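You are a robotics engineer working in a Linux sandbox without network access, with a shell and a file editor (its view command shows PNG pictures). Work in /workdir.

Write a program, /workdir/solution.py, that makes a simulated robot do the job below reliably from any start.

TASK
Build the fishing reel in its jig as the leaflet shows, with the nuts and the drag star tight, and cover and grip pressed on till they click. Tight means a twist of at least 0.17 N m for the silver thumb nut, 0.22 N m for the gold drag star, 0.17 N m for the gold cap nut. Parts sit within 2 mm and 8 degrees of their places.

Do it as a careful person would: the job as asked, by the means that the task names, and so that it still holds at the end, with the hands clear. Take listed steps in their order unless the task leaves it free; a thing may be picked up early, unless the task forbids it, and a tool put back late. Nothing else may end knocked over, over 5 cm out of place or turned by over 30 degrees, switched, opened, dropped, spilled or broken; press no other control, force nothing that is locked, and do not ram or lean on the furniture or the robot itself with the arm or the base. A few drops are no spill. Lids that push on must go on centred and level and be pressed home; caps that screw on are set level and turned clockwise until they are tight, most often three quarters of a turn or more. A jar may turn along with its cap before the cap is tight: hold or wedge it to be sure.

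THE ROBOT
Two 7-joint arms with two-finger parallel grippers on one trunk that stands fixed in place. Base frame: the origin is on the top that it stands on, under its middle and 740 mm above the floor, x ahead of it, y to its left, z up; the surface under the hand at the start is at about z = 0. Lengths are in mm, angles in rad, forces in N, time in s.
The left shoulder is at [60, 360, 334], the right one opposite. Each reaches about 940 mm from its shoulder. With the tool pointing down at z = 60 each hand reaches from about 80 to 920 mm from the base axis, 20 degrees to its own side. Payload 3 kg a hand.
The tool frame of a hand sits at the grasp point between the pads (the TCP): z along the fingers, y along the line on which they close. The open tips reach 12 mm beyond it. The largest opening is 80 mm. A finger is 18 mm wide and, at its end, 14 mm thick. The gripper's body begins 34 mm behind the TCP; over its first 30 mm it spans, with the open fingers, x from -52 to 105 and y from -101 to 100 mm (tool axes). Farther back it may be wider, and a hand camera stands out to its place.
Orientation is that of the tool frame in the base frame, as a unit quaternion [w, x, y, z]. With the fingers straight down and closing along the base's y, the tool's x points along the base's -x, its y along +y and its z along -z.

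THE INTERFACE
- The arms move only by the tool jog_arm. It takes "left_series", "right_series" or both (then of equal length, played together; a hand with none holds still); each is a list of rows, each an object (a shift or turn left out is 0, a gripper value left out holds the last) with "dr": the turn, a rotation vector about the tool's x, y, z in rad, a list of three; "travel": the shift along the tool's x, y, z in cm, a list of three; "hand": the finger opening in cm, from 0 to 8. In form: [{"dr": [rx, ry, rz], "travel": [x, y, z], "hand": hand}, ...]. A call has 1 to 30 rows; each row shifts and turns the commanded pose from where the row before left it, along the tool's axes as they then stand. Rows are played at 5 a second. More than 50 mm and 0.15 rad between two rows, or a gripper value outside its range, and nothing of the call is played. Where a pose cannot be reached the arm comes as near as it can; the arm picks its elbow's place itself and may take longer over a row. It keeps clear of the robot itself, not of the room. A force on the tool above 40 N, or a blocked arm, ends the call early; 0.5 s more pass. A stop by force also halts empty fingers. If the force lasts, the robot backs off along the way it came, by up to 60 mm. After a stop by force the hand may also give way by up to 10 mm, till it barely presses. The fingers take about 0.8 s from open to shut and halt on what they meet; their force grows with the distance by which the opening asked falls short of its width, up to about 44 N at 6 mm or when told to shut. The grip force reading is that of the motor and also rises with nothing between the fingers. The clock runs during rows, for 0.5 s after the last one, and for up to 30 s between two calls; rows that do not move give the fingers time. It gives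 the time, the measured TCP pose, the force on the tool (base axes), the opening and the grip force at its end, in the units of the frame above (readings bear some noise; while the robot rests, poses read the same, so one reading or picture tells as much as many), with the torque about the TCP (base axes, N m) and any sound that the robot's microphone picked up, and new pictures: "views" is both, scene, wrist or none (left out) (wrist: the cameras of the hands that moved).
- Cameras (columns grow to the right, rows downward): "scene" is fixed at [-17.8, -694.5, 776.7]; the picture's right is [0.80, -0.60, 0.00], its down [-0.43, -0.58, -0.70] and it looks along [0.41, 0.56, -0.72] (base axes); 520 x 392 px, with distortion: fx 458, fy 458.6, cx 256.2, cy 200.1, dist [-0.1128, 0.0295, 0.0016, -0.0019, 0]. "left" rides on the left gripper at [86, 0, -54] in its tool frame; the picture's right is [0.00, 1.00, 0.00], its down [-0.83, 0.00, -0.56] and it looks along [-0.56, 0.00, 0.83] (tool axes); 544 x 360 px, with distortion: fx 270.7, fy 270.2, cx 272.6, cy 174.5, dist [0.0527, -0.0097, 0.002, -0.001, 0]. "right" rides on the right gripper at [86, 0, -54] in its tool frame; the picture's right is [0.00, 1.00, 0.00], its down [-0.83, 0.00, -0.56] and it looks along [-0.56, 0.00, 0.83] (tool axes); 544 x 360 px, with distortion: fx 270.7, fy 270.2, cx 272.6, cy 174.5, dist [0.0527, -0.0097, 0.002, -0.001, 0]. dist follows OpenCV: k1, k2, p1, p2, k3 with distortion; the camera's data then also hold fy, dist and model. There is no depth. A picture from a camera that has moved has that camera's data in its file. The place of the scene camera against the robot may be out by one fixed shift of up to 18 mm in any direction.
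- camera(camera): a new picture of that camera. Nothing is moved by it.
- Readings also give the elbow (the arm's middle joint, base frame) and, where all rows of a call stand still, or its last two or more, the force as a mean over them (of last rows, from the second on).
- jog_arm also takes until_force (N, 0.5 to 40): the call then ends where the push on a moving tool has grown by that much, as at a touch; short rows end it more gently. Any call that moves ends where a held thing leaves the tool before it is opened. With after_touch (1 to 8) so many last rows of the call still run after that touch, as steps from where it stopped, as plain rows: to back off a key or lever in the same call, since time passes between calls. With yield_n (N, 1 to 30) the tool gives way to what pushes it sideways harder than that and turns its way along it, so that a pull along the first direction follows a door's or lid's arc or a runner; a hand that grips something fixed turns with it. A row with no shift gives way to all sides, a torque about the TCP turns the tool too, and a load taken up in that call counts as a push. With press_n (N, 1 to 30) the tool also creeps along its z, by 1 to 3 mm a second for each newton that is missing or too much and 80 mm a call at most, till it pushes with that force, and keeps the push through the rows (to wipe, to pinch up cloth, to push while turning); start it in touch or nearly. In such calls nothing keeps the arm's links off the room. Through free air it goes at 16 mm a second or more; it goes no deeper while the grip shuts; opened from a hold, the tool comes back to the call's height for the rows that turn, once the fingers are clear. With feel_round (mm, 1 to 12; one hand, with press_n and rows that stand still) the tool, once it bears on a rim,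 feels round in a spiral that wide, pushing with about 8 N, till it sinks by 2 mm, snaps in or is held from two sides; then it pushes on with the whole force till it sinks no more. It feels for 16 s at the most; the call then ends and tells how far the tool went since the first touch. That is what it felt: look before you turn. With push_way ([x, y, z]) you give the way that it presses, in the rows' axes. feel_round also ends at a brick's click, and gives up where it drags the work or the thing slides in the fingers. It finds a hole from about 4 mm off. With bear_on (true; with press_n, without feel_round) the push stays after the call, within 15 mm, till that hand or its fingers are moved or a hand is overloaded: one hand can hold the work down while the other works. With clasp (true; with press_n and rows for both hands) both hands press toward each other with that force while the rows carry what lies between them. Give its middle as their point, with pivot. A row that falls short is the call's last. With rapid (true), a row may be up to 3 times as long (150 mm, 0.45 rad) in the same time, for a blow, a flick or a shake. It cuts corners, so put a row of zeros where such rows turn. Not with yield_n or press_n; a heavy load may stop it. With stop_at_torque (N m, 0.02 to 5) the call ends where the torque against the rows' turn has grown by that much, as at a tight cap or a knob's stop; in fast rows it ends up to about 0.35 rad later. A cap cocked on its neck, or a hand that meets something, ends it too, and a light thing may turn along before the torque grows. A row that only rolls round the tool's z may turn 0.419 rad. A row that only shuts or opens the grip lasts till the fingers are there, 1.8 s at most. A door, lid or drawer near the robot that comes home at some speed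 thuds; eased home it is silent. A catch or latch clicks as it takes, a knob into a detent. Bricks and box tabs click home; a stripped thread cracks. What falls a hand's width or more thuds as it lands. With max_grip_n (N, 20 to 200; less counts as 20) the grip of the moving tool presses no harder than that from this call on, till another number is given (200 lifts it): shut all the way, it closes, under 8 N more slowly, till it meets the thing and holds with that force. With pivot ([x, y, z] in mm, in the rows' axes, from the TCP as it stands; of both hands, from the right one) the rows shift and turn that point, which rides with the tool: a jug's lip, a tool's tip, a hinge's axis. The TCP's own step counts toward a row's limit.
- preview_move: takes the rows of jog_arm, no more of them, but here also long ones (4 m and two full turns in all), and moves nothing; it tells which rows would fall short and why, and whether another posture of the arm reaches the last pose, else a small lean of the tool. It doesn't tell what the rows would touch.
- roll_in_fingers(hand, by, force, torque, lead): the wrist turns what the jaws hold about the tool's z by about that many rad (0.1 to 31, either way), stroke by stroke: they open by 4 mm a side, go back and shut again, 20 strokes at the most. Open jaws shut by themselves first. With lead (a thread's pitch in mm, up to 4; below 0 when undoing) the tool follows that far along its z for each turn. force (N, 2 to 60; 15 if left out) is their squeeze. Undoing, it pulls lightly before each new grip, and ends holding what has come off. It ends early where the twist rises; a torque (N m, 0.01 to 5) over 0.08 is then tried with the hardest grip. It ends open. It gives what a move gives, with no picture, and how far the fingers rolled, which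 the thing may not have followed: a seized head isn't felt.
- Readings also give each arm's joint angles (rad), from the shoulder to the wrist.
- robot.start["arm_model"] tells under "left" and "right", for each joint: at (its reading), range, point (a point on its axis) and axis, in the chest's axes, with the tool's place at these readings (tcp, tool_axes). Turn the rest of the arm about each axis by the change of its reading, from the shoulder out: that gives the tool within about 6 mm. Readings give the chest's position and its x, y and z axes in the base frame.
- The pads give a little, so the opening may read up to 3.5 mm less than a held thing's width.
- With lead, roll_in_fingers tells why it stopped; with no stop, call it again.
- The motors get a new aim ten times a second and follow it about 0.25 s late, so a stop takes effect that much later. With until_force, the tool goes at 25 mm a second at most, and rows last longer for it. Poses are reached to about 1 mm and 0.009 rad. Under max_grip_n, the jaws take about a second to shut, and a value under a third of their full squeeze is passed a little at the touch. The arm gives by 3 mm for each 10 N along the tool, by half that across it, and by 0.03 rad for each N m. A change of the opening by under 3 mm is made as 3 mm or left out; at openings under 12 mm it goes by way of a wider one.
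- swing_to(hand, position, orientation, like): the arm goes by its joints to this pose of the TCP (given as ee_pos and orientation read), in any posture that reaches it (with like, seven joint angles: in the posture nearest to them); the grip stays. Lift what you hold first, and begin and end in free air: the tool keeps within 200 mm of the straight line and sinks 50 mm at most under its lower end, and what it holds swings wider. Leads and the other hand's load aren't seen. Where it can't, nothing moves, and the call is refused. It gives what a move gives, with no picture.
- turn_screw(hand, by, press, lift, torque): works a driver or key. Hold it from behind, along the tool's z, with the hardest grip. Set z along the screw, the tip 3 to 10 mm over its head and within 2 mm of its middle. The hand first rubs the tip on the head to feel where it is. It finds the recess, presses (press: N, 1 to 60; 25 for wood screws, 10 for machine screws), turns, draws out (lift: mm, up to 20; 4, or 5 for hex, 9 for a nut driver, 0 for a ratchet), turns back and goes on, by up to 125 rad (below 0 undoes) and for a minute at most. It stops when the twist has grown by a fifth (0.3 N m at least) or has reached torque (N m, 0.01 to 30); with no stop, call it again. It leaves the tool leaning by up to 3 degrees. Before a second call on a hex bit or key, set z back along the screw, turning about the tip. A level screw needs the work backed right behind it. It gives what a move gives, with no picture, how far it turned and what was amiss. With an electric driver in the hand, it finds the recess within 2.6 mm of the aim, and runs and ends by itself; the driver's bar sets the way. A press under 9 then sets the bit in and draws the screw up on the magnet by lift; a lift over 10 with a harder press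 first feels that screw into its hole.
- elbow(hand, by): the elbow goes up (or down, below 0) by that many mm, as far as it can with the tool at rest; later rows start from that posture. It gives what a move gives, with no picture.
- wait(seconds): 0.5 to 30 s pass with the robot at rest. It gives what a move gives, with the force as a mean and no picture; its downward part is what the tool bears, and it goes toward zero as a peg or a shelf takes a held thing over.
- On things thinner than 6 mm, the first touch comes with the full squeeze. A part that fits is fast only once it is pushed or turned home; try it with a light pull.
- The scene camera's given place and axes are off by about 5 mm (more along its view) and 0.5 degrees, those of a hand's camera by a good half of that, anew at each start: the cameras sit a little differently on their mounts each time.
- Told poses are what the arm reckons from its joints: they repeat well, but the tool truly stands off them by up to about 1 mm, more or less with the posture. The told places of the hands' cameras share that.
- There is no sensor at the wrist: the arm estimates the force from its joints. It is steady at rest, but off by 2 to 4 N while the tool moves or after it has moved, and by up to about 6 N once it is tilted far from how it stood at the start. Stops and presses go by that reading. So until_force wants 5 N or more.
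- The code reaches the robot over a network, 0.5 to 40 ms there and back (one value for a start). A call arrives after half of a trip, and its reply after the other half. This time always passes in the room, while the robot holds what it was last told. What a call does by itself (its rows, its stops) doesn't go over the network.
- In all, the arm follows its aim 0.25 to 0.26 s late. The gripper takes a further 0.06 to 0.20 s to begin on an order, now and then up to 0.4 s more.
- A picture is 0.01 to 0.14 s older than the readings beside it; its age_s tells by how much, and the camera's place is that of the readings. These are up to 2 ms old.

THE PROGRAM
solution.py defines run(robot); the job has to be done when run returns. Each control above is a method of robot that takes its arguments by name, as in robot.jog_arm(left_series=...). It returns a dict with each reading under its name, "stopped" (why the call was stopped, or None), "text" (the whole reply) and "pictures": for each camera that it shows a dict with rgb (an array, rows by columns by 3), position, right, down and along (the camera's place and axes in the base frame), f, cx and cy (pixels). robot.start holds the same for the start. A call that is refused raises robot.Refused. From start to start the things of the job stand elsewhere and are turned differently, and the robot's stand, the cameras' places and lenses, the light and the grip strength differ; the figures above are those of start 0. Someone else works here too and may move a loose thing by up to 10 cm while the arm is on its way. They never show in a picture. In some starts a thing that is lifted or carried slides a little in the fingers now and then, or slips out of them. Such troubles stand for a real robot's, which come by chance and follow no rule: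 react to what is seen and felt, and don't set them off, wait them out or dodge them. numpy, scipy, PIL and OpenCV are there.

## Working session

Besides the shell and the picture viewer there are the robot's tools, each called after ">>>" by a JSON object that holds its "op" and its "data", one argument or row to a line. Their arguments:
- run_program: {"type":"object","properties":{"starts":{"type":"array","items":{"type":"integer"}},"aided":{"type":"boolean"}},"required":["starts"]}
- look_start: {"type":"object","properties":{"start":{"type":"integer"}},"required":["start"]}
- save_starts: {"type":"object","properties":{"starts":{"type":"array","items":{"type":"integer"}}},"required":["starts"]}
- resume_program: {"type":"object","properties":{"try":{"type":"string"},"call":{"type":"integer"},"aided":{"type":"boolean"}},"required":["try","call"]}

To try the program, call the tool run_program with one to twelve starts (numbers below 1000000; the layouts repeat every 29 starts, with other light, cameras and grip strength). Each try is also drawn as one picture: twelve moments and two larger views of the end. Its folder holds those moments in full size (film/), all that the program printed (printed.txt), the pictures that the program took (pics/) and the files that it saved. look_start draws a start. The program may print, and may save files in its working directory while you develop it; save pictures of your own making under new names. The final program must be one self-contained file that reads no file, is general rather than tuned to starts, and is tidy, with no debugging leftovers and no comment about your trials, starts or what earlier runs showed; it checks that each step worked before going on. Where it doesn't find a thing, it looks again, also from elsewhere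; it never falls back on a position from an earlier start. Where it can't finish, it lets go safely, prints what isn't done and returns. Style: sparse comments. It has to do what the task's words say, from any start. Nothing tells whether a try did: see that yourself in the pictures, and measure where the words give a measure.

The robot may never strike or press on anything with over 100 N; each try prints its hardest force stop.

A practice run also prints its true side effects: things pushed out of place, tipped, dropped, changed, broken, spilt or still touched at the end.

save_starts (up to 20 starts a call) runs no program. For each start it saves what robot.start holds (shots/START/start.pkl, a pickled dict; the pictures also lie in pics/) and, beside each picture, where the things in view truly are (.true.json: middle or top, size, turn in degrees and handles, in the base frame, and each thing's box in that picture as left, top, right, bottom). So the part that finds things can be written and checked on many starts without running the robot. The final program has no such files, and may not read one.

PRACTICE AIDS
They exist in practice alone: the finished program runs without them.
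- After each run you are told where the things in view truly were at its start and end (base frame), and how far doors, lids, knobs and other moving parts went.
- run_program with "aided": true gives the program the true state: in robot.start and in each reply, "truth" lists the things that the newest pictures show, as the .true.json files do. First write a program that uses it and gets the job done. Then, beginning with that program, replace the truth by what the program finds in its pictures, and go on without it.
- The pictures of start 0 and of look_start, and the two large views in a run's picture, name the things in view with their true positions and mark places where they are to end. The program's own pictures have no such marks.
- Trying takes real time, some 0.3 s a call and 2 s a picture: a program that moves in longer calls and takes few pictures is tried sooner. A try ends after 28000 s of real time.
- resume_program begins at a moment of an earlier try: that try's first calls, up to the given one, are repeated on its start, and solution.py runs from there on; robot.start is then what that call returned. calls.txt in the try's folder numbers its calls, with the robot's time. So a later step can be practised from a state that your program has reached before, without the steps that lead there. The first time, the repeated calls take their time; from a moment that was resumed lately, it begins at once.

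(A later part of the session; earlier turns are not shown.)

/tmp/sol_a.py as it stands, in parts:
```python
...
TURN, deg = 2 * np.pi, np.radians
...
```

```bash
cd /workdir; for r in runs/037_*; do echo == $r; grep -E "SQUARE|Trace|Trouble|END" $r/log.txt | cut -c1-110; done; grep -E "SQUARE|  turn" runs/037_start69/log.txt | cut -c1-330
```

```text
== runs/037_start58
[1537] SQUARE frame -2.44 rel -2.01 (36.08 -2.22) ((head plate (285.00 1.00 129.00) -93.00 0) (crank (283.00 0
[1555] SQUARE frame -0.40 rel -2.02 (36.17 -2.50) ((head plate (285.00 1.00 129.00) -91.00 0) (crank (283.00 0
[1573] SQUARE frame 1.56 rel -1.95 (36.23 -2.18) ((head plate (285.00 0.00 129.00) -89.00 0) (crank (283.00 0.
[1591] SQUARE frame 3.26 rel -1.73 (36.17 -2.07) ((head plate (285.00 -1.00 129.00) -87.00 0) (crank (283.00 -
[1610] SQUARE frame 3.61 rel -1.62 (35.93 -1.80) ((head plate (285.00 -1.00 129.00) -87.00 0) (crank (283.00 -
[1629] SQUARE frame 3.53 rel -1.51 (36.28 -1.54) ((head plate (285.00 -1.00 129.00) -87.00 0) (crank (283.00 -
[1646] END 19 5945.80
== runs/037_start59
[1459] SQUARE frame -2.93 rel -2.35 (36.41 -2.23) ((head plate (285.00 1.00 129.00) -93.00 0) (crank (283.00 1
[1478] SQUARE frame -0.78 rel -2.65 (36.19 -2.51) ((head plate (285.00 1.00 129.00) -91.00 0) (crank (283.00 0
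[1497] SQUARE frame 0.19 rel -2.58 (36.11 -2.46) ((head plate (285.00 1.00 129.00) -90.00 0) (crank (283.00 0.
[1515] SQUARE frame 1.09 rel -2.35 (36.11 -2.08) ((head plate (285.00 0.00 129.00) -89.00 0) (crank (283.00 0.
[1533] SQUARE frame 1.85 rel -1.97 (36.24 -1.97) ((head plate (285.00 0.00 129.00) -88.00 0) (crank (283.00 -1
[1552] SQUARE frame 2.64 rel -1.86 (36.17 -1.86) ((head plate (285.00 0.00 129.00) -87.00 0) (crank (283.00 -1
[1569] END 19 6092.67
== runs/037_start60
[1384] SQUARE frame -2.98 rel -2.50 (36.61 -2.69) ((head plate (285.00 1.00 129.00) -93.00 0) (crank (283.00 0
[1402] SQUARE frame -0.60 rel -2.71 (36.41 -2.84) ((head plate (285.00 0.00 129.00) -91.00 0) (crank (283.00 -
[1420] SQUARE frame 1.79 rel -2.58 (36.43 -2.77) ((head plate (285.00 -1.00 129.00) -89.00 0) (crank (283.00 -
[1438] SQUARE frame 2.93 rel -2.57 (36.57 -2.66) ((head plate (285.00 -1.00 129.00) -88.00 0) (crank (283.00 -
[1456] SQUARE frame 3.27 rel -2.23 (36.37 -2.66) ((head plate (285.00 -1.00 129.00) -87.00 0) (crank (283.00 -
[1475] SQUARE frame 3.45 rel -2.28 (36.49 -2.27) ((head plate (285.00 -1.00 129.00) -87.00 0) (crank (283.00 -
[1491] END 19 5728.95
== runs/037_start67
[1411] SQUARE frame -3.12 rel -2.39 (36.32 -2.53) ((head plate (285.00 51.00 129.00) -93.00 0) (crank (283.00 
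[1430] SQUARE frame -1.65 rel -1.50 (36.33 -1.66) ((head plate (285.00 51.00 129.00) -91.00 0) (crank (283.00 
[1449] SQUARE frame -0.44 rel -1.77 (36.31 -1.85) ((head plate (285.00 51.00 129.00) -90.00 0) (crank (283.00 
[1467] SQUARE frame 0.17 rel -1.79 (36.01 -1.73) ((head plate (285.00 51.00 129.00) -90.00 0) (crank (283.00 5
[1485] SQUARE frame 0.87 rel -1.73 (36.17 -1.68) ((head plate (285.00 50.00 129.00) -89.00 0) (crank (283.00 5
[1504] SQUARE frame 1.48 rel -1.62 (36.20 -1.43) ((head plate (285.00 50.00 129.00) -88.00 0) (crank (283.00 4
[1520] END 19 5985.80
== runs/037_start69
[1398] SQUARE frame -3.05 rel -2.42 (36.57 -2.65) ((head plate (285.00 101.00 129.00) -93.00 0) (crank (283.00
[1417] SQUARE frame -0.61 rel -2.63 (36.17 -2.89) ((head plate (284.00 101.00 129.00) -91.00 0) (crank (283.00
[1436] SQUARE frame 1.54 rel -2.90 (36.19 -3.07) ((head plate (285.00 100.00 129.00) -89.00 0) (crank (283.00 
[1455] SQUARE frame 3.33 rel -2.60 (36.33 -2.85) ((head plate (285.00 99.00 129.00) -87.00 0) (crank (283.00 9
[1474] SQUARE frame 3.06 rel -2.10 (36.25 -2.35) ((head plate (284.00 99.00 129.00) -87.00 0) (crank (283.00 9
[1493] SQUARE frame 3.27 rel -2.31 (36.43 -2.45) ((head plate (284.00 99.00 129.00) -87.00 0) (crank (283.00 9
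[1510] END 19 5751.02
== runs/037_start71
[1769] SQUARE frame -2.92 rel -2.60 (36.68 -2.55) ((head plate (235.00 101.00 129.00) -93.00 0) (crank (233.00
[1788] SQUARE frame -0.79 rel -2.58 (36.52 -2.41) ((head plate (235.00 101.00 129.00) -91.00 0) (crank (233.00
[1806] SQUARE frame 0.55 rel -2.08 (36.74 -2.23) ((head plate (235.00 100.00 129.00) -89.00 0) (crank (233.00 
[1825] SQUARE frame 2.52 rel -2.58 (36.51 -2.57) ((head plate (235.00 99.00 129.00) -88.00 0) (crank (233.00 9
[1843] SQUARE frame 3.50 rel -2.45 (36.58 -2.42) ((head plate (235.00 99.00 129.00) -87.00 0) (crank (233.00 9
[1861] SQUARE frame 3.22 rel -2.26 (36.59 -2.21) ((head plate (235.00 99.00 129.00) -87.00 0) (crank (233.00 9
[1877] END 19 6864.74
== runs/037_start75
[1404] SQUARE frame -2.78 rel -2.07 (36.22 -2.09) ((head plate (285.00 1.00 129.00) -93.00 0) (crank (283.00 0
[1422] SQUARE frame -0.58 rel -2.11 (36.35 -1.97) ((head plate (285.00 1.00 129.00) -91.00 0) (crank (283.00 0
[1440] SQUARE frame 1.30 rel -2.00 (36.25 -1.98) ((head plate (285.00 0.00 129.00) -89.00 0) (crank (283.00 -1
[1458] SQUARE frame 2.84 rel -2.21 (36.43 -2.30) ((head plate (285.00 -1.00 129.00) -87.00 0) (crank (283.00 -
[1477] SQUARE frame 3.43 rel -1.91 (36.33 -1.76) ((head plate (284.00 -1.00 129.00) -87.00 0) (crank (283.00 -
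[1495] SQUARE frame 3.37 rel -1.77 (36.38 -1.75) ((head plate (284.00 -1.00 129.00) -87.00 0) (crank (283.00 -
[1511] END 19 5711.10
[1398] SQUARE frame -3.05 rel -2.42 (36.57 -2.65) ((head plate (285.00 101.00 129.00) -93.00 0) (crank (283.00 100.00 166.00) -96.00 0) (star (261.00 103.00 143.00) 23.00 0))
[1406]   turn 0.65 17.40 (1.00 -1.40 0.50) (-0.05 -0.15 -0.21) {'taken': ''} ((head plate (285.00 101.00 129.00) -92.00 0) (crank (283.00 100.00 166.00) -95.00 0) (star (261.00 103.00 143.00) 24.00 0))
[1408]   turn 1.45 17.40 (1.70 -1.40 0.30) (-0.02 -0.13 -0.20) {'taken': ''} ((head plate (285.00 101.00 129.00) -92.00 0) (crank (283.00 100.00 166.00) -94.00 0) (star (261.00 102.00 143.00) 24.00 0))
[1410]   turn 2.71 17.40 (0.50 -1.80 0.20) (-0.06 -0.25 -0.15) {'taken': ''} ((head plate (284.00 101.00 129.00) -91.00 0) (crank (283.00 100.00 166.00) -93.00 0) (star (261.00 102.00 143.00) 25.00 0))
[1417] SQUARE frame -0.61 rel -2.63 (36.17 -2.89) ((head plate (284.00 101.00 129.00) -91.00 0) (crank (283.00 100.00 166.00) -93.00 0) (star (261.00 102.00 143.00) 25.00 0))
[1425]   turn 0.60 17.40 (0.80 -1.50 0.20) (-0.17 0.16 -0.11) {'taken': ''} ((head plate (284.00 101.00 129.00) -90.00 0) (crank (283.00 100.00 166.00) -93.00 0) (star (261.00 102.00 143.00) 26.00 0))
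[1427]   turn 1.98 17.60 (1.20 -1.80 0.50) (-0.21 0.18 -0.10) {'taken': ''} ((head plate (285.00 100.00 129.00) -90.00 0) (crank (283.00 99.00 166.00) -92.00 0) (star (261.00 101.00 143.00) 27.00 0))
[1429]   turn 2.55 17.60 (1.60 -2.20 0.20) (-0.27 0.13 -0.16) {'taken': ''} ((head plate (285.00 100.00 129.00) -89.00 0) (crank (283.00 99.00 166.00) -91.00 0) (star (261.00 100.00 143.00) 27.00 0))
[1436] SQUARE frame 1.54 rel -2.90 (36.19 -3.07) ((head plate (285.00 100.00 129.00) -89.00 0) (crank (283.00 99.00 166.00) -91.00 0) (star (261.00 100.00 143.00) 27.00 0))
[1444]   turn 0.79 17.40 (1.40 -1.00 -0.20) (-0.21 0.07 -0.20) {'taken': ''} ((head plate (284.00 100.00 129.00) -88.00 0) (crank (283.00 99.00 166.00) -91.00 0) (star (261.00 100.00 143.00) 28.00 0))
[1446]   turn 2.05 17.60 (1.40 -2.70 -0.50) (-0.18 0.05 -0.30) {'taken': ''} ((head plate (285.00 99.00 129.00) -88.00 0) (crank (283.00 98.00 166.00) -90.00 0) (star (261.00 99.00 143.00) 29.00 0))
[1448]   turn 2.85 17.60 (1.20 -2.10 -0.50) (-0.14 0.14 -0.41) {'taken': ''} ((head plate (285.00 99.00 129.00) -87.00 0) (crank (283.00 98.00 166.00) -89.00 0) (star (261.00 99.00 143.00) 29.00 0))
[1455] SQUARE frame 3.33 rel -2.60 (36.33 -2.85) ((head plate (285.00 99.00 129.00) -87.00 0) (crank (283.00 98.00 166.00) -89.00 0) (star (261.00 99.00 143.00) 29.00 0))
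[1463]   turn 0.42 17.40 (0.70 -0.10 1.60) (-0.15 -0.12 -0.33) {'taken': ''} ((head plate (285.00 99.00 129.00) -87.00 0) (crank (283.00 98.00 166.00) -89.00 0) (star (261.00 99.00 143.00) 29.00 0))
[1465]   turn 1.33 17.60 (1.00 0.10 1.50) (-0.17 -0.07 -0.46) {'taken': ''} ((head plate (285.00 99.00 129.00) -87.00 0) (crank (283.00 98.00 166.00) -89.00 0) (star (261.00 98.00 143.00) 29.00 0))
[1467]   turn 2.25 17.70 (1.50 0.00 1.40) (-0.08 -0.09 -0.51) {'taken': ''} ((head plate (284.00 99.00 129.00) -87.00 0) (crank (283.00 98.00 166.00) -89.00 0) (star (261.00 98.00 143.00) 29.00 0))
[1474] SQUARE frame 3.06 rel -2.10 (36.25 -2.35) ((head plate (284.00 99.00 129.00) -87.00 0) (crank (283.00 98.00 166.00) -89.00 0) (star (261.00 98.00 143.00) 29.00 0))
[1482]   turn 0.30 17.40 (0.40 -1.20 1.00) (-0.02 -0.02 -0.48) {'taken': ''} ((head plate (284.00 99.00 129.00) -87.00 0) (crank (283.00 98.00 166.00) -89.00 0) (star (261.00 98.00 143.00) 29.00 0))
[1484]   turn 0.98 17.60 (0.60 -1.10 1.10) (-0.02 -0.01 -0.61) {'taken': ''} ((head plate (284.00 99.00 129.00) -87.00 0) (crank (283.00 98.00 166.00) -89.00 0) (star (261.00 98.00 143.00) 29.00 0))
[1486]   turn 1.90 17.60 (0.70 -0.90 1.20) (-0.04 0.03 -0.56) {'taken': ''} ((head plate (284.00 99.00 129.00) -87.00 0) (crank (283.00 98.00 166.00) -89.00 0) (star (261.00 98.00 143.00) 29.00 0))
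[1493] SQUARE frame 3.27 rel -2.31 (36.43 -2.45) ((head plate (284.00 99.00 129.00) -87.00 0) (crank (283.00 98.00 166.00) -89.00 0) (star (261.00 98.00 143.00) 29.00 0))
[1501]   turn 2.13 17.70 (0.40 0.20 1.00) (-0.06 0.04 -0.45) {'taken': ''} ((head plate (284.00 99.00 129.00) -87.00 0) (crank (283.00 98.00 166.00) -89.00 0) (star (261.00 98.00 143.00) 29.00 0))
[1503]   turn 4.88 18.60 (0.40 0.10 0.50) (-0.09 0.02 -0.54) {'taken': ''} ((head plate (284.00 99.00 129.00) -87.00 0) (crank (283.00 98.00 166.00) -89.00 0) (star (261.00 98.00 143.00) 29.00 0))
[1505]   turn 7.18 19.30 (0.30 0.20 0.70) (-0.07 0.08 -0.66) {'taken': ''} ((head plate (284.00 99.00 129.00) -87.00 0) (crank (283.00 98.00 166.00) -89.00 0) (star (261.00 98.00 143.00) 29.00 0))
```

```bash
cd /workdir; for r in runs/037_*; do echo == $r; grep -E "TROUBLE|FORCE|SLID|gone|felt|hindr|survey" $r/log.txt | cut -c1-170; grep -c refused $r/trace.txt; grep -E "heard" $r/trace.txt | sed -E "s/^([0-9]+) .*'heard': ('[^']*').*/\1 \2/" | tr '\n' ';'; echo; done
```

```text
== runs/037_start58
[40]   survey for None (spool head plate foot crank cover star bush gear cap pillar pillar nut nut pinion steel washer sleeve black washer black washer grip)
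[92]   survey for None (gear)
[161] TROUBLE the bush seems to have been moved
[167]   gone bush (210.13 -128.79 8.08) <-4.1 -66.2 -0.1 y-62.0 t0>
[1261] TROUBLE the crank slipped out
[1336] !! FORCE 1336 left jog_arm stopped in row 6 (left hand): the force on the tool passed its limit at 40 N (the readings are from after the stop); the
[1358] TROUBLE the cap slipped out
0
1087 'snap';1358 'thud';1525 'snap';
== runs/037_start59
[39]   survey for None (spool head plate foot crank cover star bush gear cap pillar pillar nut nut pinion steel washer sleeve black washer black washer grip)
[587]    SLID
[768]    felt (2.18 -0.95) (0.00 -0.20 1.50)
[993] TROUBLE the cover seems to have been moved
[1010] TROUBLE the cover seems to have been moved
[1039]    SLID
[1201] TROUBLE the left arm did not get through: stopped in row 2 (left hand): the force on the tool changed by as much as was asked; the commanded pose now lies on the r
[1417]    SLID
[1426]    felt (-1.03 0.72) (-0.70 0.60 -2.50)
1
1057 'snap';1447 'snap';
== runs/037_start60
[39]   survey for None (spool head plate foot crank cover star bush gear cap pillar pillar nut nut pinion steel washer sleeve black washer black washer grip)
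[233] TROUBLE the pillar seems to have been moved
2
1017 'snap';1372 'snap';
== runs/037_start67
[39]   survey for None (spool head plate foot crank cover star bush gear cap pillar pillar nut nut pinion steel washer sleeve black washer black washer grip)
[125]    felt (0.53 0.30) (-1.90 1.00 0.90)
[221] TROUBLE the right arm has no free way
[251] TROUBLE the reel does not stand in its jig as it should
[256]    SLID
[1151] TROUBLE the crank seems to have been moved
2
1015 'snap';1399 'snap';
== runs/037_start69
[41]   survey for None (spool head plate foot crank cover star bush gear cap pillar pillar nut nut pinion steel washer sleeve black washer black washer grip)
[130]    felt (0.69 0.08) (-2.20 -2.40 0.30)
[746] TROUBLE the pinion seems to have been moved
[1179] TROUBLE the cap seems to have been moved
0
1020 'snap';1386 'snap';
== runs/037_start71
[40]   survey for None (spool head plate foot crank cover star bush gear cap pillar pillar nut nut pinion steel washer sleeve black washer black washer grip)
[122] TROUBLE the left arm was stopped: stopped (left hand): the held thing left the tool; the commanded pose is now the measured one
[242]    felt (0.06 1.00) (-1.10 -1.10 1.70)
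[340] TROUBLE the foot seems to have been moved
[350]   gone foot (510.47 -258.88 12.96) <17.5 -98.1 0.0 y119.0 t90>
[393]    SLID
[527] TROUBLE the left arm has no free way
[743] TROUBLE the nut cannot be taken hold of
[793] TROUBLE the nut seems to have been moved
[1472] TROUBLE the right arm has no free way
[1734]    SLID
[1736]    SLID
1
122 'thud';1269 'snap';1757 'snap';
== runs/037_start75
[39]   survey for None (spool head plate foot crank cover star bush gear cap pillar pillar nut nut pinion steel washer sleeve black washer black washer grip)
0
1006 'snap';1392 'snap';
```

```bash
cd /workdir
for s in 60 58 75; do echo == $s; grep -E "SQUARE|  turn" runs/037_start$s/log.txt | sed -E "s/\{'taken': ''\}//; s/\(([a-z ]+) \([-0-9. ]+\) ([-0-9]+)\.00 [0-9]+\)/\1 \2,/g" | (head -1; tail -8) | cut -c1-200; done; for s in 60 58 75; do grep -E "SQUARE|  turn" runs/037_start$s/log.txt | sed -E "s/\{'taken': ''\}//; s/\(([a-z ]+) \([-0-9. ]+\) ([-0-9]+)\.00 [0-9]+\)/\1 \2,/g" | tail -4| cut -c1-200; done; awk '/STEP 17/,/STEP 18/' runs/037_start60/log.txt | grep -E "stroke|screw|check" | cut -c1-220 | tail -16
```

```text
== 60
[1384] SQUARE frame -2.98 rel -2.50 (36.61 -2.69) (head plate -93, crank -96, star 84,)
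== 58
[1537] SQUARE frame -2.44 rel -2.01 (36.08 -2.22) (head plate -93, crank -95,)
== 75
[1404] SQUARE frame -2.78 rel -2.07 (36.22 -2.09) (head plate -93, crank -95,)
[1475] SQUARE frame 3.45 rel -2.28 (36.49 -2.27) (head plate -87, crank -89, star 90,)
[1482]   turn 1.69 17.50 (-1.90 -3.50 -0.20) (0.13 -0.26 -0.57)  (head plate -87, crank -89, star 90,)
[1484]   turn 4.68 18.50 (-2.90 -2.80 -0.50) (0.05 -0.36 -0.62)  (head plate -87, crank -89, star 90,)
[1486]   turn 7.43 18.80 (-1.60 -0.60 1.70) (-0.06 -0.38 -0.56)  (head plate -87, crank -87, star 90,)
[1629] SQUARE frame 3.53 rel -1.51 (36.28 -1.54) (head plate -87, crank -88,)
[1637]   turn 1.19 17.40 (-2.20 1.10 1.10) (-0.36 -0.29 -0.65)  (head plate -87, crank -88,)
[1639]   turn 2.91 17.90 (0.00 -1.40 1.20) (-0.08 -0.13 -0.68)  (head plate -87, crank -88,)
[1641]   turn 4.75 18.50 (-2.40 0.10 1.50) (-0.15 -0.33 -0.76)  (head plate -87, crank -88,)
[1495] SQUARE frame 3.37 rel -1.77 (36.38 -1.75) (head plate -87, crank -89,)
[1502]   turn 1.15 17.50 (-2.00 2.90 -0.90) (-0.09 -0.08 -0.43)  (head plate -87, crank -89,)
[1504]   turn 3.67 18.20 (-2.40 3.00 -1.60) (-0.21 -0.06 -0.45)  (head plate -87, crank -89,)
[1506]   turn 5.97 19.00 (-2.20 2.90 -0.90) (-0.19 -0.09 -0.43)  (head plate -87, crank -88,)
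[1258]    stroke 0.00 216.22 False 3.00 24.10 17.50 ((1.30 0.10) (-0.50 0.60)) (-0.05 0.08) -0.12 3.30 
[1262]    stroke 0.00 216.33 False 3.60 24.10 17.60 ((-0.50 2.40) (-0.60 -0.40)) (-0.16 0.28) -0.12 1.60 
[1266]    stroke 0.00 216.33 False 4.21 24.10 17.70 ((-0.50 0.60) (0.80 -0.40)) (-0.13 0.30) -0.14 1.60 
[1270]    stroke 0.00 216.48 False 4.81 24.10 17.70 ((0.10 1.10) (0.40 0.00)) (-0.08 0.41) -0.14 0.20 
[1274]    stroke 0.00 216.59 False 5.41 24.40 17.50 ((0.80 -0.10) (0.20 1.00)) (0.02 0.50) -0.23 0.20 
[1278]    stroke 0.00 105.51 False 5.70 24.10 17.90 ((-1.80 -2.80) (-0.40 -0.70)) (-0.20 0.15) -0.16 0.10 
[1283]    stroke 0.00 72.16 False 5.90 24.10 25.40 ((0.90 -1.00) (-0.20 0.30)) (-0.13 0.08) -0.24 -0.40 ()
[1288]    stroke 0.00 72.09 False 6.10 24.10 25.70 ((1.60 -0.70) (0.90 0.70)) (0.12 0.08) -0.12 0.80 ()
[1293]    stroke 0.00 72.00 False 6.30 24.10 25.60 ((-0.50 -0.10) (-0.90 -0.60)) (-0.02 0.01) -0.05 0.70 ()
[1298]    stroke 0.00 71.84 False 6.50 24.10 26.10 ((-0.50 -0.20) (0.50 1.50)) (-0.02 0.14) -0.01 0.80 ()
[1303]    stroke 0.00 14.82 True 6.54 23.80 25.90 ((-1.30 -0.80) (-0.90 3.10)) (-0.24 0.37) -0.28 0.90 ()
[1308]    stroke 0.00 15.63 True 6.59 24.10 26.00 ((-0.20 0.10) (-0.50 -0.50)) (-0.31 0.33) -0.18 -0.20 ()
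[1313]    stroke 0.00 6.63 True 6.60 23.80 26.10 ((0.10 0.60) (0.00 -1.30)) (-0.30 0.26) -0.32 -0.10 ()
[1318]    stroke 0.00 71.43 False 6.80 24.10 25.50 ((0.40 -1.40) (1.20 -2.70)) (-0.14 -0.15) -0.04 -0.10 ()
[1323]    stroke 0.00 71.27 False 7.00 24.10 25.40 ((-0.10 0.10) (-0.50 -0.20)) (-0.20 -0.16) -0.03 0.80 ()
[1329]   check (0.40 4.27 6.22 7.55) (0.84 0.37 0.30 0.27) 0 (-0.31 -0.22 0.40) true -
```

```bash
cd /workdir; awk '/STEP 16/,/STEP 18/' runs/037_start58/log.txt | grep -v stroke | cut -c1-210 | head -50; grep -E "^133[2-8] " runs/037_start58/trace.txt | cut -c1-330
```

```text
[1242] == STEP 16 crank t 2028.10 real 4655.43 cpu 591.61 MB 509
[1249] plan crank (421.14 -355.83 31.40) 10.50 <-0.1 -0.2 -0.4 y-129.0 t12> True 3.19 right drop 0.00 hold (35.00 -0.00 12.50) lean 15.00 cpu 7.17
[1256]   there? 0.74 0.76 1.00 False 0
[1256]   pick shift (-0.01 0.71 0.75) tilt 10.31 <-0.1 -0.9 -1.2 y-129.0 t12> q (0.87 1.89) (0.43 0.20 0.25 0.53 0.48)
[1259]   gap 17.40 18 19.40 (0.20 -0.20 0.19) (-2.10 -1.10 2.10)
[1261] TROUBLE the crank slipped out
[1272]   found crank (410.85 -378.62 23.97) 0.00 1169.27 <-0.8 -0.4 1.0 y-114.0 t0>
[1278] plan crank (410.76 -378.56 24.73) 0.00 <-0.8 -0.4 0.3 y-114.0 t0> True 3.21 right drop 0.00 hold (-3.00 0.00 17.00) lean 15.00 cpu 9.25
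[1285]   there? 0.76 0.86 1.00 False 0
[1285]   pick shift (-0.46 -0.16 0.98) tilt 0.00 <-0.3 -0.3 -0.7 y-114.0 t0> q (0.86 2.00) (0.21 0.43 0.22 0.43 0.43)
[1288]   gap 17.40 18 19.10 (-0.33 -0.07 0.60) (-2.10 -0.10 0.40)
[1295]    held (0.01 -0.27 0.26) px 1.36 (0.80 0.43 0.43 0.62) true <-0.6 -0.7 0.4 y-93.0 t0>
[1295]   host frame (-0.09 -0.50 1.09) (0.03 -0.01 0.00) (0.42 0.33 0.35 0.20 0.22) yaw -2.60 <0.2 -0.3 -0.7 y-93.0 t0>
[1297]    held (-0.12 -0.24 0.64) px 2.41 (0.84 0.70 0.71 0.46) true <-1.1 -0.5 0.3 y-93.0 t0>
[1298]    lower 0.46 (-1.50 -0.80 0.70) False 
[1298]   inserted (-0.21 -0.03 3.46) drop 0.00 inside 5.50
[1304]   host frame (0.02 0.30 -0.54) (0.00 0.12 -0.03) (0.39 0.37 0.37 0.22 0.21) yaw -2.63 <0.1 -0.6 -0.2 y-93.0 t0>
[1304]   check (0.37 3.34 4.25 5.36 7.21) (0.41 0.43 0.43 0.39 0.30) 0 (-0.12 -0.17 0.37) true <1.5 -2.5 -1.6 y-95.0 t10>
[1305] == STEP 17 cap t 2145.20 real 4813.00 cpu 622.11 MB 509
[1316] plan cap (233.36 -306.69 12.32) 26.36 - False 3.89 left drop 3.00 hold (0.00 0.00 14.00) lean -30.00 cpu 5.74
[1324]   there? 0.80 0.77 1.00 False 0
[1324]   pick shift (-0.53 -0.17 0.27) tilt 26.45 - q (0.77 2.00) (0.29 0.31 0.32 0.47 0.45)
[1327]   gap 24.10 24.80 18.50 (0.08 0.15 0.06) (-1.00 0.70 -0.20)
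[1334]    held (-0.28 -0.06 0.32) px 0.42 (0.75 0.20 0.19 0.16) true -
[1336] !! FORCE 1336 left jog_arm stopped in row 6 (left hand): the force on the tool passed its limit at 40 N (the readings are from after the stop); the
[1336]   set down (375.01 210.22 10.00) 1.49
[1342] plan cap (375.16 210.37 17.08) 0.00 - True 1.69 left drop 0.00 hold (0.00 0.00 15.50) lean 0.00 cpu 0.66
[1352]   there? 0.70 0.67 1.00 False 0
[1352]   pick shift (-0.17 -0.41 0.05) tilt 0.00 - q (0.69 1.99) (0.39 0.31 0.43 0.26)
[1355]   gap 24.10 24.80 19.30 (-0.01 0.21 0.03) (-0.40 1.60 0.70)
[1358] TROUBLE the cap slipped out
[1368]   found cap (352.23 151.36 17.02) 0.00 386.52 -
[1373] plan cap (352.37 151.26 17.06) 0.00 - True 1.95 left drop 0.00 hold (0.00 0.00 15.50) lean 0.00 cpu 0.55
[1384]   there? 0.73 0.71 1.00 False 0
[1384]   pick shift (0.03 -0.43 0.11) tilt 0.00 - q (0.70 2.00) (0.43 0.35 0.40 0.22)
[1387]   gap 24.10 24.80 18.80 (-0.34 -0.32 -0.13) (-1.00 1.70 0.10)
[1395]    held (-0.14 -0.01 0.31) px 0.56 (0.81 0.34 0.34 0.28) true -
[1395]   host frame (0.38 -0.10 -0.26) (-0.00 0.04 -0.34) (0.31 0.29 0.26 0.20 0.20) yaw -2.97 <-0.3 -0.5 0.1 y-93.0 t0>
[1397]    held (-0.07 -0.02 0.21) px 0.44 (0.81 0.29 0.31 0.27) true -
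[1398]    lower 6.47 (-0.90 1.00 1.10) True {'stops so far': '1, the hardest at 40 N'}
[1399]   inserted (-0.32 -0.62 6.47) drop 0.00 inside 7.20
[1399]   screw (0.00 216.00) 6.60 (0.44 -0.17 0.64 2.68 0.18 0.61 0.88)
[1476]   host frame (-0.04 -0.24 0.08) (0.04 0.02 -0.00) (0.37 0.26 0.27 0.22 0.21) yaw -2.97 <-0.3 -0.3 -0.0 y-93.0 t0>
[1476]   check (0.36 4.50 6.19 7.53) (0.81 0.32 0.28 0.23) 0 (-0.46 -0.26 0.36) true -
[1477] == STEP 18 grip t 2420.00 real 5491.05 cpu 660.17 MB 509
1332 2194.2 left swing_to {'position': '(375.03 210.26 178.91)', 'like': '(0.36 -0.12 -0.08 2.63 0.42 1.05 -2.62)'} -> (374.60 210.60 178.70) q (0.28 -0.12 0.00 2.63 0.43 1.05 -2.63) F (-0.80 0.20 0.10) gap 24.1  
1333 2195.6 left swing_to {'position': '(375.03 210.26 48.91)', 'like': '(0.34 0.27 -0.01 2.60 0.61 0.74 -2.84)'} -> (375.40 210.30 48.60) q (0.33 0.27 -0.01 2.60 0.61 0.73 -2.84) F (-0.30 0.80 0.00) gap 24.1  
1335 2197.1 left jog_arm {'left_series': 2, 'until_force': '12'} -> (375.30 209.90 34.30) q (0.33 0.31 0.00 2.59 0.63 0.70 -2.86) F (-0.60 1.20 0.40) gap 24.1  
1336 2198.8 left jog_arm {'left_series': 6, 'until_force': '6'} -> (375.40 210.90 25.40) q (0.32 0.34 0.01 2.58 0.64 0.68 -2.88) F (-0.50 0.40 -0.50) gap 24.1 {'stops so far': '1, the hardest at 40 N'} stopped in row 6 (left hand): the force on the tool passed its limit at 40 N (the readings are from after the 
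1337 2199.8 left jog_arm {'left_series': 1, 'max_grip_n': '20'} -> (375.40 210.90 25.40) q (0.32 0.34 0.01 2.58 0.64 0.68 -2.88) F (-0.60 0.40 -0.30) gap 31.1 {'stops so far': '1, the hardest at 40 N'} 
1338 2201.2 left jog_arm {'left_series': 2, 'until_force': '15'} -> (374.80 210.60 49.10) q (0.33 0.26 0.00 2.60 0.60 0.73 -2.83) F (-0.40 0.40 0.50) gap 31.1 {'stops so far': '1, the hardest at 40 N'} 
```

```bash
cd /workdir; for r in runs/02[6-9]_* runs/03*; do [ -f $r/log.txt ] && awk '/STEP 17/,/STEP 18/' $r/log.txt | grep stroke | grep -E '\(\(\(' | tail -9 | awk -v r=$r '{printf "%s:%s/%s/%s z%s y%s; ", (NR==1?r:""), $4,$5,$6,$(NF-2),$(NF-1)} END{if(NR)print ""}'; done | cut -c1-520; echo; for r in runs/037_start60 runs/037_start75; do awk '/STEP 6/,/STEP 7/' $r/log.txt | grep stroke | grep -E '\(\(\(' | tail -9 | awk -v r=$r '{printf "%s:%s/%s/%s z%s y%s; ", (NR==1?r:""), $4,$5,$6,$(NF-2),$(NF-1)} END{if(NR)print ""}'; done
```

```text
runs/032_start35:72.51/False/0.20 z171.00) y-116.00; :72.15/False/0.40 z171.00) y172.00; :72.05/False/0.60 z171.00) y100.00; :71.90/False/5.90 z166.00) y-8.00; :25.84/True/5.97 z166.00) y-34.00; :8.23/True/5.99 z166.00) y-41.00; :5.30/True/6.01 z166.00) y-41.00; :71.38/False/6.21 z166.00) y-56.00; :71.68/False/6.41 z166.00) y-56.00; 
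runs/034_start72:216.27/False/0.60 z171.00) y-146.00; :72.03/False/5.90 z166.00) y107.00; :53.34/True/6.05 z166.00) y64.00; :19.05/True/6.10 z166.00) y61.00; :34.88/True/6.20 z166.00) y61.00; :71.51/False/6.40 z166.00) y58.00; :71.61/False/6.60 z166.00) y58.00; 
runs/035_start74:216.27/False/0.60 z171.00) y60.00; :72.11/False/5.90 z166.00) y-46.00; :35.08/True/6.00 z166.00) y-80.00; :13.12/True/6.04 z166.00) y-84.00; :23.28/True/6.10 z166.00) y-92.00; :71.31/False/6.30 z166.00) y-93.00; :71.54/False/6.50 z166.00) y-94.00; 

runs/037_start60:88.27/False/0.25 z114.00) y99.00; :88.27/False/0.49 z114.00) y10.00; :87.94/False/0.73 z114.00) y-77.00; :72.09/False/5.90 z109.00) y-137.00; :42.24/True/6.02 z109.00) y-178.00; :5.81/True/6.03 z109.00) y-176.00; :4.67/True/6.05 z109.00) y-174.00; :72.09/False/6.25 z109.00) y170.00; :71.73/False/6.45 z109.00) y169.00; 
runs/037_start75:87.98/False/0.49 z114.00) y123.00; :87.95/False/0.73 z114.00) y35.00; :72.05/False/5.90 z109.00) y-26.00; :44.37/True/6.02 z109.00) y-70.00; :71.08/False/6.22 z109.00) y-95.00; :3.65/True/6.23 z109.00) y-91.00; :3.65/True/6.24 z109.00) y-92.00; :71.54/False/6.44 z109.00) y-96.00; :71.29/False/6.64 z109.00) y-97.00; 
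```

```bash
cd /workdir; grep -E "^\[(119[0-9]|12[0-3][0-9])\]" runs/037_start59/log.txt | cut -c1-200; grep -E "^(1199|120[0-3]) " runs/037_start59/trace.txt | cut -c1-250; echo; awk '/STEP 2 /,/STEP 3 /' runs/037_start67/log.txt | cut -c1-210; grep -h refused runs/037_*/trace.txt | cut -c1-330
```

```text
[1200]   there? 0.63 0.63 0.95 False 0
[1200]   pick shift (-0.37 0.62 -0.99) tilt 0.00 <-0.4 4.1 2.5 y80.0 t28> q (0.60 1.77) (0.34 0.23 0.32 0.21 0.17)
[1201] TROUBLE the left arm did not get through: stopped in row 2 (left hand): the force on the tool changed by as much as was asked; the commanded pose now lies on the row's line, as far along as the
[1211] plan crank (416.32 -345.03 27.50) 25.26 <-0.3 0.0 -0.5 y82.0 t25> False 9.47 right drop 0.00 hold (62.00 0.00 24.00) lean 0.00 cpu 45.75
[1222]   there? 0.87 0.75 1.00 False 0
[1222]   pick shift (0.32 0.18 0.44) tilt 23.79 <-0.6 -0.2 -0.9 y82.0 t25> q (0.86 1.93) (0.29 0.19 0.35 0.48 0.50)
[1225]   gap 5.40 5.60 20.60 (-0.18 0.41 -0.33) (-0.80 2.10 0.90)
[1231]    held (-0.17 0.07 0.49) px 1.20 (0.68 0.58 0.13 0.12) true <-0.3 -0.4 0.8 y180.0 t1>
[1233]   set down (405.00 158.74 0.00) 0.67
[1239] plan crank (405.20 135.65 14.86) 0.00 <-0.2 -0.7 0.1 y180.0 t0> True 3.53 left drop 0.00 hold (8.00 0.00 15.50) lean -8.00 cpu 7.96
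1199 1992.3 left swing_to {'position': '(378.81 -343.34 79.71)', 'like': '(1.14 1.05 0.00 1.08 -0.00 1.01 -2.16)'} -> (378.10 -343.50 79.70) q (1.11 1.05 0.05 1.08 -0.05 1.01 -2.14) F (-1.30 1.20 0.10) gap 19.5  
1201 1994.9 left jog_arm {'left_series': 2, 'until_force': '12'} -> (377.70 -343.40 53.40) q (1.11 1.10 0.06 1.06 -0.06 0.99 -2.14) F (-2.30 2.30 1.70) gap 19.5  stopped in row 2 (left hand): the force on the tool changed by as much as was asked; the
1202 1996.4 left wait {'seconds': '1.00'} -> (377.70 -343.40 53.40) q (1.11 1.10 0.06 1.06 -0.06 0.98 -2.14) F (-2.50 2.20 1.40) gap 19.5  
1203 1998.1 left jog_arm {'left_series': 3, 'until_force': '15'} -> (378.20 -342.90 83.00) q (1.11 1.04 0.07 1.09 -0.07 1.02 -2.14) F (-0.90 0.70 -3.30) gap 19.5  

[172] == STEP 2 foot t 358.30 real 1408.98 cpu 256.14 MB 449
[184] plan foot (192.22 565.06 13.03) 90.00 <-1.2 0.9 -0.0 y15.0 t90> False 11.10 left drop 0.00 hold (-8.46 25.08 55.00) lean 75.00 cpu 82.80
[189]   there? 0.67 0.57 1.00 False 0
[189]   pick shift (-0.17 0.18 0.24) tilt 90.00 <-1.0 0.8 -0.3 y15.0 t90> q (0.70 1.97) (0.37 0.36 0.31 0.35 0.28)
[192]   gap 12.20 13 18.80 (0.33 0.23 -0.23) (-3.10 0.00 1.20)
[203]    held (-0.29 0.13 0.15) px 1.03 (0.26 0.17 0.17 0.18) true <-0.5 -0.7 3.3 y61.0 t91>
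[205]   set down (122.29 -158.67 19.45) 2.15
[217] plan foot (149.30 -174.40 12.93) 90.00 <-1.3 -0.6 0.1 y60.0 t90> True 10.40 right drop 34.00 hold (-6.00 -22.00 61.00) lean 60.00 cpu 28.08
[221] TROUBLE the right arm has no free way
[231] plan foot (148.78 -173.98 13.02) 90.00 <-0.8 -1.0 -0.0 y60.0 t90> True 11.33 left drop 10.00 hold (-9.00 0.00 63.00) lean -30.00 cpu 32.35
[240]   there? 0.74 0.80 1.00 False 0
[240]   pick shift (0.25 -0.29 0.20) tilt 90.00 <-1.0 -0.7 -0.2 y60.0 t90> q (0.75 1.96) (0.30 0.32 0.24 0.33 0.40)
[243]   gap 56.60 57 17.80 (0.87 -0.75 -0.49) (-4.10 -0.10 5.00)
[251]    held (0.44 -0.52 -0.77) px 1.46 (0.52 0.41 0.43 0.40) true <2.3 -2.5 -0.3 y89.0 t174>
[251] TROUBLE the reel does not stand in its jig as it should
[256]    held (-4.71 -0.45 2.95) px 4.33 (0.35 0.33 0.35 0.36) true <-3.2 -1.7 1.0 y123.0 t94>
[256]    SLID
[258]   set down (332.29 349.65 29.45) -1.75
[271] plan foot (360.87 364.97 23.00) 90.00 <0.1 0.0 -0.0 y123.0 t90> True 2.17 left drop 34.00 hold (-3.00 0.00 58.50) lean 60.00 cpu 3.35
[282]   there? 0.78 0.51 1.00 False 0
[282]   pick shift (-0.05 0.09 0.13) tilt 90.00 <0.2 -0.1 -0.1 y123.0 t90> q (0.61 1.83) (0.32 0.39 0.31 0.31 0.29)
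[285]   gap 56.60 57 18.10 (-0.29 -0.38 0.07) (-1.60 0.30 1.80)
[294]    held (-0.08 0.23 0.15) px 0.60 (0.54 0.42 0.41 0.36) true <-1.5 0.8 -0.2 y90.0 t180>
[294]   host tail plate (0.21 0.86 -0.04) (-0.05 -0.03 0.45) (0.22 0.15 0.19 0.11 0.11) yaw 0.74 -
[296]    held (0.21 0.16 0.04) px 0.53 (0.52 0.40 0.37 0.23) true <-1.0 0.9 -0.3 y91.0 t180>
[297]    lower 1.09 (-1.80 3.10 -2.20) False {'head pan, tilt': [0.208, 1.131]}
[299]    lower 0.39 (-1.10 2.40 -1.10) False {'head pan, tilt': [0.208, 1.131]}
[299]   inserted (-0.15 -0.58 34.39) drop 34.00 inside 68.40
[308]   host tail plate (-1.40 -0.46 -0.22) (-0.02 0.03 0.15) (0.28 0.25 0.27 0.19 0.19) yaw 0.89 -
[308]   check (0.31 4.69 6.30 7.61) (0.61 0.31 0.32 0.33) 0 (-0.79 -0.40 0.31) true <0.8 -0.3 0.2 y91.0 t180>
[309] == STEP 3 pillar t 687.60 real 2057.76 cpu 448.22 MB 449
  refused left swing_to (395.68 279.32 218.77) like (0.35 -0.14 -0.00 2.51 -0.23 1.28 -0.31) from (-0.01 -0.70 0.01 1.83 0.00 2.01 -0.01) swing_to was refused: it found no way there; nothing moved
  refused right swing_to (504.78 -307.72 151.33) like (-0.33 0.12 0.66 2.55 1.80 -0.12 -1.45) from (-1.09 0.28 0.96 2.50 2.66 -0.52 -1.83) swing_to was refused: it found no way there; nothing moved
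  refused right swing_to (411.94 -27.76 197.52) like (0.42 -0.04 0.39 2.61 0.91 0.29 -1.04) from (-0.43 0.14 0.76 2.52 1.89 -0.14 -1.56) swing_to was refused: it found no way there; nothing moved
  refused left swing_to (314.18 50.53 185.48) like (2.86 1.16 -1.54 2.78 1.30 0.66 0.27) from (2.23 0.61 -1.29 2.58 0.92 0.78 0.44) swing_to was refused: it found no way there; nothing moved
  refused left swing_to (362.45 230.56 149.78) like (-0.29 -0.27 0.87 2.81 -0.19 0.73 -0.99) from (-0.79 0.33 1.07 2.77 -0.95 0.36 -3.21) swing_to was refused: it found no way there; nothing moved
  refused left swing_to (340.94 242.04 102.97) like (0.53 -0.11 -0.05 2.94 1.96 0.27 -2.49) from (-0.20 0.13 0.02 2.80 1.44 0.79 0.30) swing_to was refused: it found no way there; nothing moved
```

```bash
cd /workdir; grep -vE "stroke|push|press|lower|held|there|gap" runs/037_start71/log.txt | awk '/STEP 0 /,/STEP 8 /' | cut -c1-170 | head -70; grep -E "^\[14[6-9][0-9]\]" runs/037_start71/log.txt | cut -c1-170 | head
```

```text
[94] == STEP 0 bush t 209.20 real 990.41 cpu 179.59 MB 443
[101] plan bush (415.56 465.58 17.90) 0.00 <0.4 0.4 0.1 y173.0 t0> True 4.51 left drop 0.00 hold (-3.00 0.00 20.70) lean -8.00 cpu 25.62
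[108]   pick shift (0.00 0.19 0.08) tilt 0.00 <0.4 0.2 0.0 y173.0 t0> q (0.70 2.00) (0.34 0.30 0.30 0.31 0.34)
[135]   found bush (387.75 329.15 17.98) 180.00 292.34 <0.2 -0.2 0.0 y57.0 t180>
[144] plan bush (387.72 328.95 17.95) 180.00 <0.3 0.0 0.1 y57.0 t180> False 11.73 left drop 0.00 hold (-3.00 0.00 -1.80) lean -45.00 cpu 24.16
[155]   pick shift (-0.40 0.16 -0.00) tilt 180.00 <0.7 -0.1 0.1 y57.0 t180> q (0.69 2.00) (0.30 0.38 0.33 0.35 0.41)
[165]   set down (341.17 241.64 25.17) -0.37
[180] plan bush (341.61 244.21 19.41) 56.85 <-0.6 -0.2 0.6 y-167.0 t58> False 1.87 left drop 0.00 hold (-3.00 0.00 17.70) lean -30.00 cpu 37.14
[192]   pick shift (0.04 0.19 -0.79) tilt 59.27 <-0.6 -0.4 1.4 y-167.0 t58> q (0.63 2.00) (0.34 0.35 0.37 0.28 0.31)
[203]   set down (345.00 235.01 10.00) -0.08
[214] plan bush (346.18 235.42 18.00) 0.00 <-0.2 -0.4 -0.0 y94.0 t0> True 4.28 right drop 0.00 hold (-3.00 0.00 20.70) lean -8.00 cpu 24.32
[221]   pick shift (0.25 0.07 0.04) tilt 0.00 <-0.4 -0.5 -0.0 y94.0 t0> q (0.74 2.00) (0.38 0.46 0.34 0.36)
[233]   host tail plate (0.65 0.04 0.82) (0.02 0.04 0.07) (0.36 0.24 0.24 0.21 0.17) yaw 0.07 -
[242]    felt (0.06 1.00) (-1.10 -1.10 1.70)
[244]   inserted (0.56 0.80 3.25) drop 0.00 inside 5.00
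[252]   host tail plate (-0.57 0.31 0.13) (-0.09 -0.01 -0.41) (0.38 0.27 0.22 0.13 0.16) yaw -0.34 -
[252]   check (0.18 4.08 5.95 7.63) (0.80 0.51 0.46 0.32) 0 (0.39 0.08 0.18) true <-0.5 0.5 -0.2 y166.0 t0>
[253] == STEP 1 spool t 555.00 real 1723.64 cpu 332.91 MB 443
[263] plan spool (135.44 466.79 45.83) 0.00 <-0.4 0.2 0.2 y-31.0 t0> True 7.44 left drop 0.00 hold (6.00 0.00 87.50) lean 60.00 cpu 17.76
[268]   pick shift (-0.31 -0.10 0.21) tilt 0.00 <-0.1 0.3 -0.0 y-31.0 t0> q (0.79 1.34) (0.35 0.25 0.27 0.23)
[279]   host tail plate (0.13 0.13 -0.16) (-0.02 0.01 0.18) (0.33 0.30 0.32 0.21 0.21) yaw -0.16 -
[282]   inserted (-0.66 -0.79 3.20) drop 0.00 inside 11.20
[289]   host tail plate (0.12 -0.26 -0.39) (-0.06 -0.06 -0.11) (0.29 0.29 0.22 0.17 0.17) yaw -0.26 -
[289]   check (0.01 4.39 6.01 7.38) (0.60 0.35 0.32 0.30) 0 (-0.55 -0.11 0.01) true <-0.2 -0.1 -0.1 y-76.0 t0>
[290] == STEP 2 foot t 633.80 real 1850.87 cpu 359.22 MB 443
[304] plan foot (117.98 207.43 13.05) 90.00 <-1.0 0.6 -0.1 y-163.0 t90> False 4.53 right drop 0.00 hold (-3.00 0.00 49.50) lean 75.00 cpu 40.04
[311]   pick shift (-0.09 -0.73 0.19) tilt 90.00 <-0.9 1.3 -0.2 y-163.0 t90> q (0.65 1.98) (0.32 0.26 0.39 0.37 0.37)
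[323]   set down (537.71 -243.83 19.45) 0.37
[332] plan foot (510.47 -258.88 12.96) 90.00 <0.5 -0.1 0.0 y120.0 t90> True 2.17 right drop 34.00 hold (-3.00 0.00 58.50) lean 60.00 cpu 2.96
[340] TROUBLE the foot seems to have been moved
[350]   gone foot (510.47 -258.88 12.96) <17.5 -98.1 0.0 y119.0 t90>
[361]   found foot (527.88 -357.51 12.99) 90.00 1780.23 <0.1 0.5 0.0 y119.0 t90>
[372] plan foot (527.84 -357.31 13.01) 90.00 <0.2 0.3 -0.0 y119.0 t90> True 2.17 right drop 34.00 hold (-3.00 0.00 58.50) lean 60.00 cpu 2.49
[379]   pick shift (-0.46 -0.30 0.33) tilt 90.00 <0.6 0.6 -0.3 y119.0 t90> q (0.54 1.86) (0.25 0.32 0.35 0.27 0.36)
[393]    SLID
[393]   host tail plate (-1.00 -0.55 -0.51) (0.07 -0.01 0.27) (0.35 0.33 0.35 0.24 0.22) yaw 0.00 -
[396]   inserted (-0.06 0.38 34.10) drop 34.00 inside 68.40
[404]   host tail plate (0.29 0.26 0.29) (0.00 0.11 -0.63) (0.29 0.26 0.25 0.22 0.19) yaw -0.62 -
[404]   check (0.27 3.19 4.44 6.00 7.57) (0.72 0.50 0.49 0.34 0.34) 0 (-0.27 0.64 0.27) true <0.5 -0.1 0.2 y-90.0 t0>
[405] == STEP 3 pillar t 853.50 real 2161.28 cpu 435.02 MB 443
[410] plan pillar (239.60 363.95 42.04) 0.00 <-0.6 0.0 -0.0 y-90.0 t0> True 2.80 right drop 14.00 hold (0.00 0.00 58.50) lean 30.00 cpu 11.91
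[415]   pick shift (-0.32 0.05 0.13) tilt 0.00 <-0.3 -0.0 -0.2 y-90.0 t0> q (0.51 2.00) (0.42 0.35 0.35 0.40)
[426]   host tail plate (0.17 -0.08 0.17) (0.02 -0.04 0.40) (0.41 0.37 0.40 0.27 0.28) yaw -0.22 -
[430]   inserted (0.34 -0.54 14.87) drop 14.00 inside 81.90
[438]   host tail plate (0.05 -0.20 0.17) (0.00 -0.19 0.26) (0.28 0.25 0.25 0.20 0.21) yaw 0.03 -
[438]   check (0.48 4.10 5.90 22.38) (0.79 0.48 0.51 0.39) 0 (1.08 0.11 0.48) true <0.5 -0.2 -0.1 y-138.0 t0>
[439] == STEP 4 pillar t 917.00 real 2249.44 cpu 453.75 MB 443
[444] plan pillar (239.55 309.01 42.02) 0.00 <-0.6 -0.0 -0.0 y-90.0 t0> True 1.87 right drop 0.00 hold (6.00 0.00 52.50) lean 15.00 cpu 7.72
[452]   pick shift (-0.16 0.21 0.13) tilt 0.00 <-0.4 -0.2 -0.2 y-90.0 t0> q (0.53 2.00) (0.41 0.37 0.43 0.41)
[466]   host tail plate (0.15 0.24 -0.30) (0.02 0.02 -0.07) (0.33 0.26 0.22 0.18 0.19) yaw -0.03 -
[470]   inserted (0.19 -0.18 3.16) drop 0.00 inside 81.90
[477]   host tail plate (0.03 -0.44 -0.05) (0.12 0.04 0.11) (0.28 0.23 0.23 0.17 0.17) yaw 0.07 -
[477]   check (0.05 4.40 8.82 5.66) (0.80 0.66 0.61 0.62) 0 (0.10 0.36 0.05) true <-0.1 0.6 0.4 y-142.0 t0>
[478] == STEP 5 head plate t 1011.90 real 2387.94 cpu 477.01 MB 443
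[482] plan head plate (363.42 76.90 37.28) 0.00 <-0.4 0.1 0.7 y87.0 t0> True 2.01 right drop 0.00 hold (-23.97 2.82 51.00) lean 15.00 cpu 7.40
[488]   pick shift (0.48 -0.16 -0.02) tilt 0.00 <-0.9 0.3 0.7 y87.0 t0> q (0.42 1.80) (0.30 0.29 0.28 0.31)
[492]   holes 0.00
[499]   host tail plate (-0.25 0.09 -0.12) (0.03 0.03 -0.30) (0.35 0.27 0.26 0.21 0.21) yaw -0.23 -
[502]   inserted (-0.16 -0.38 3.86) drop 0.00 inside 17.80
[509]   host tail plate (0.10 -0.11 -0.91) (0.02 -0.01 0.03) (0.43 0.42 0.30 0.21 0.23) yaw -0.19 -
[509]   check (-0.50 4.10 5.81 7.28) (0.65 0.47 0.49 0.46) 0 (-0.15 0.23 -0.50) true <0.5 -0.5 0.3 y-90.0 t0>
[510] == STEP 6 nut t 1068.20 real 2483.46 cpu 492.68 MB 443
[522] plan nut (456.97 357.88 7.01) 0.00 <0.0 0.1 -0.0 y28.0 t0> False 1.17 left drop 0.00 hold (-3.00 0.00 16.50) lean -8.00 cpu 8.20
[527] TROUBLE the left arm has no free way
[536] plan nut (456.93 358.13 7.03) 0.00 <0.1 -0.1 -0.0 y28.0 t0> False 1.55 left drop 0.00 hold (6.00 0.00 15.00) lean 0.00 cpu 7.86
[542]   pick shift (-0.10 -0.18 -0.03) tilt 0.00 <0.2 0.1 0.0 y28.0 t0> q (0.74 2.00) (0.34 0.31 0.40 0.43)
[554]   set down (360.00 174.94 0.00) -0.01
[566] plan nut (360.44 174.55 7.03) 0.00 <-0.4 0.5 -0.0 y-54.0 t0> True 1.27 right drop 0.00 hold (0.00 0.00 16.50) lean 0.00 cpu 1.34
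[572]   pick shift (0.13 0.18 0.20) tilt 0.00 <-0.6 0.3 -0.2 y-54.0 t0> q (0.69 2.00) (0.32 0.46 0.38 0.44)
[583]   host frame (0.02 -0.09 -0.40) (-0.02 -0.03 -0.24) (0.28 0.20 0.19 0.14 0.13) yaw -0.43 <0.1 -0.1 0.2 y-90.0 t0>
[1460] == STEP 17 cap t 2534.60 real 5346.12 cpu 785.90 MB 443
[1467] plan cap (503.91 -155.53 7.13) 0.00 <0.1 0.5 -0.1 y-147.0 t0> False 3.83 right drop 0.00 hold (0.00 0.00 17.00) lean -30.00 cpu 11.95
[1472] TROUBLE the right arm has no free way
[1481] plan cap (503.86 -155.26 7.08) 0.00 <0.1 0.3 -0.1 y-147.0 t0> False 3.93 right drop 3.00 hold (-6.00 0.00 15.50) lean -15.00 cpu 16.36
[1488]   there? 0.89 0.79 1.00 False 0
[1488]   pick shift (0.38 -0.18 0.22) tilt 0.00 <-0.3 0.4 -0.3 y-147.0 t0> q (0.82 2.00) (0.43 0.50 0.43 0.33)
[1491]   gap 23.70 24.80 18.30 (-0.23 0.30 0.06) (-3.00 0.90 1.30)
[1496]    held (0.00 -0.07 0.38) px 0.93 (1.03 0.22 0.22 0.27) true <-0.2 0.2 -0.0 y-146.0 t0>
[1498]   set down (464.99 -215.07 0.00) 0.10
```

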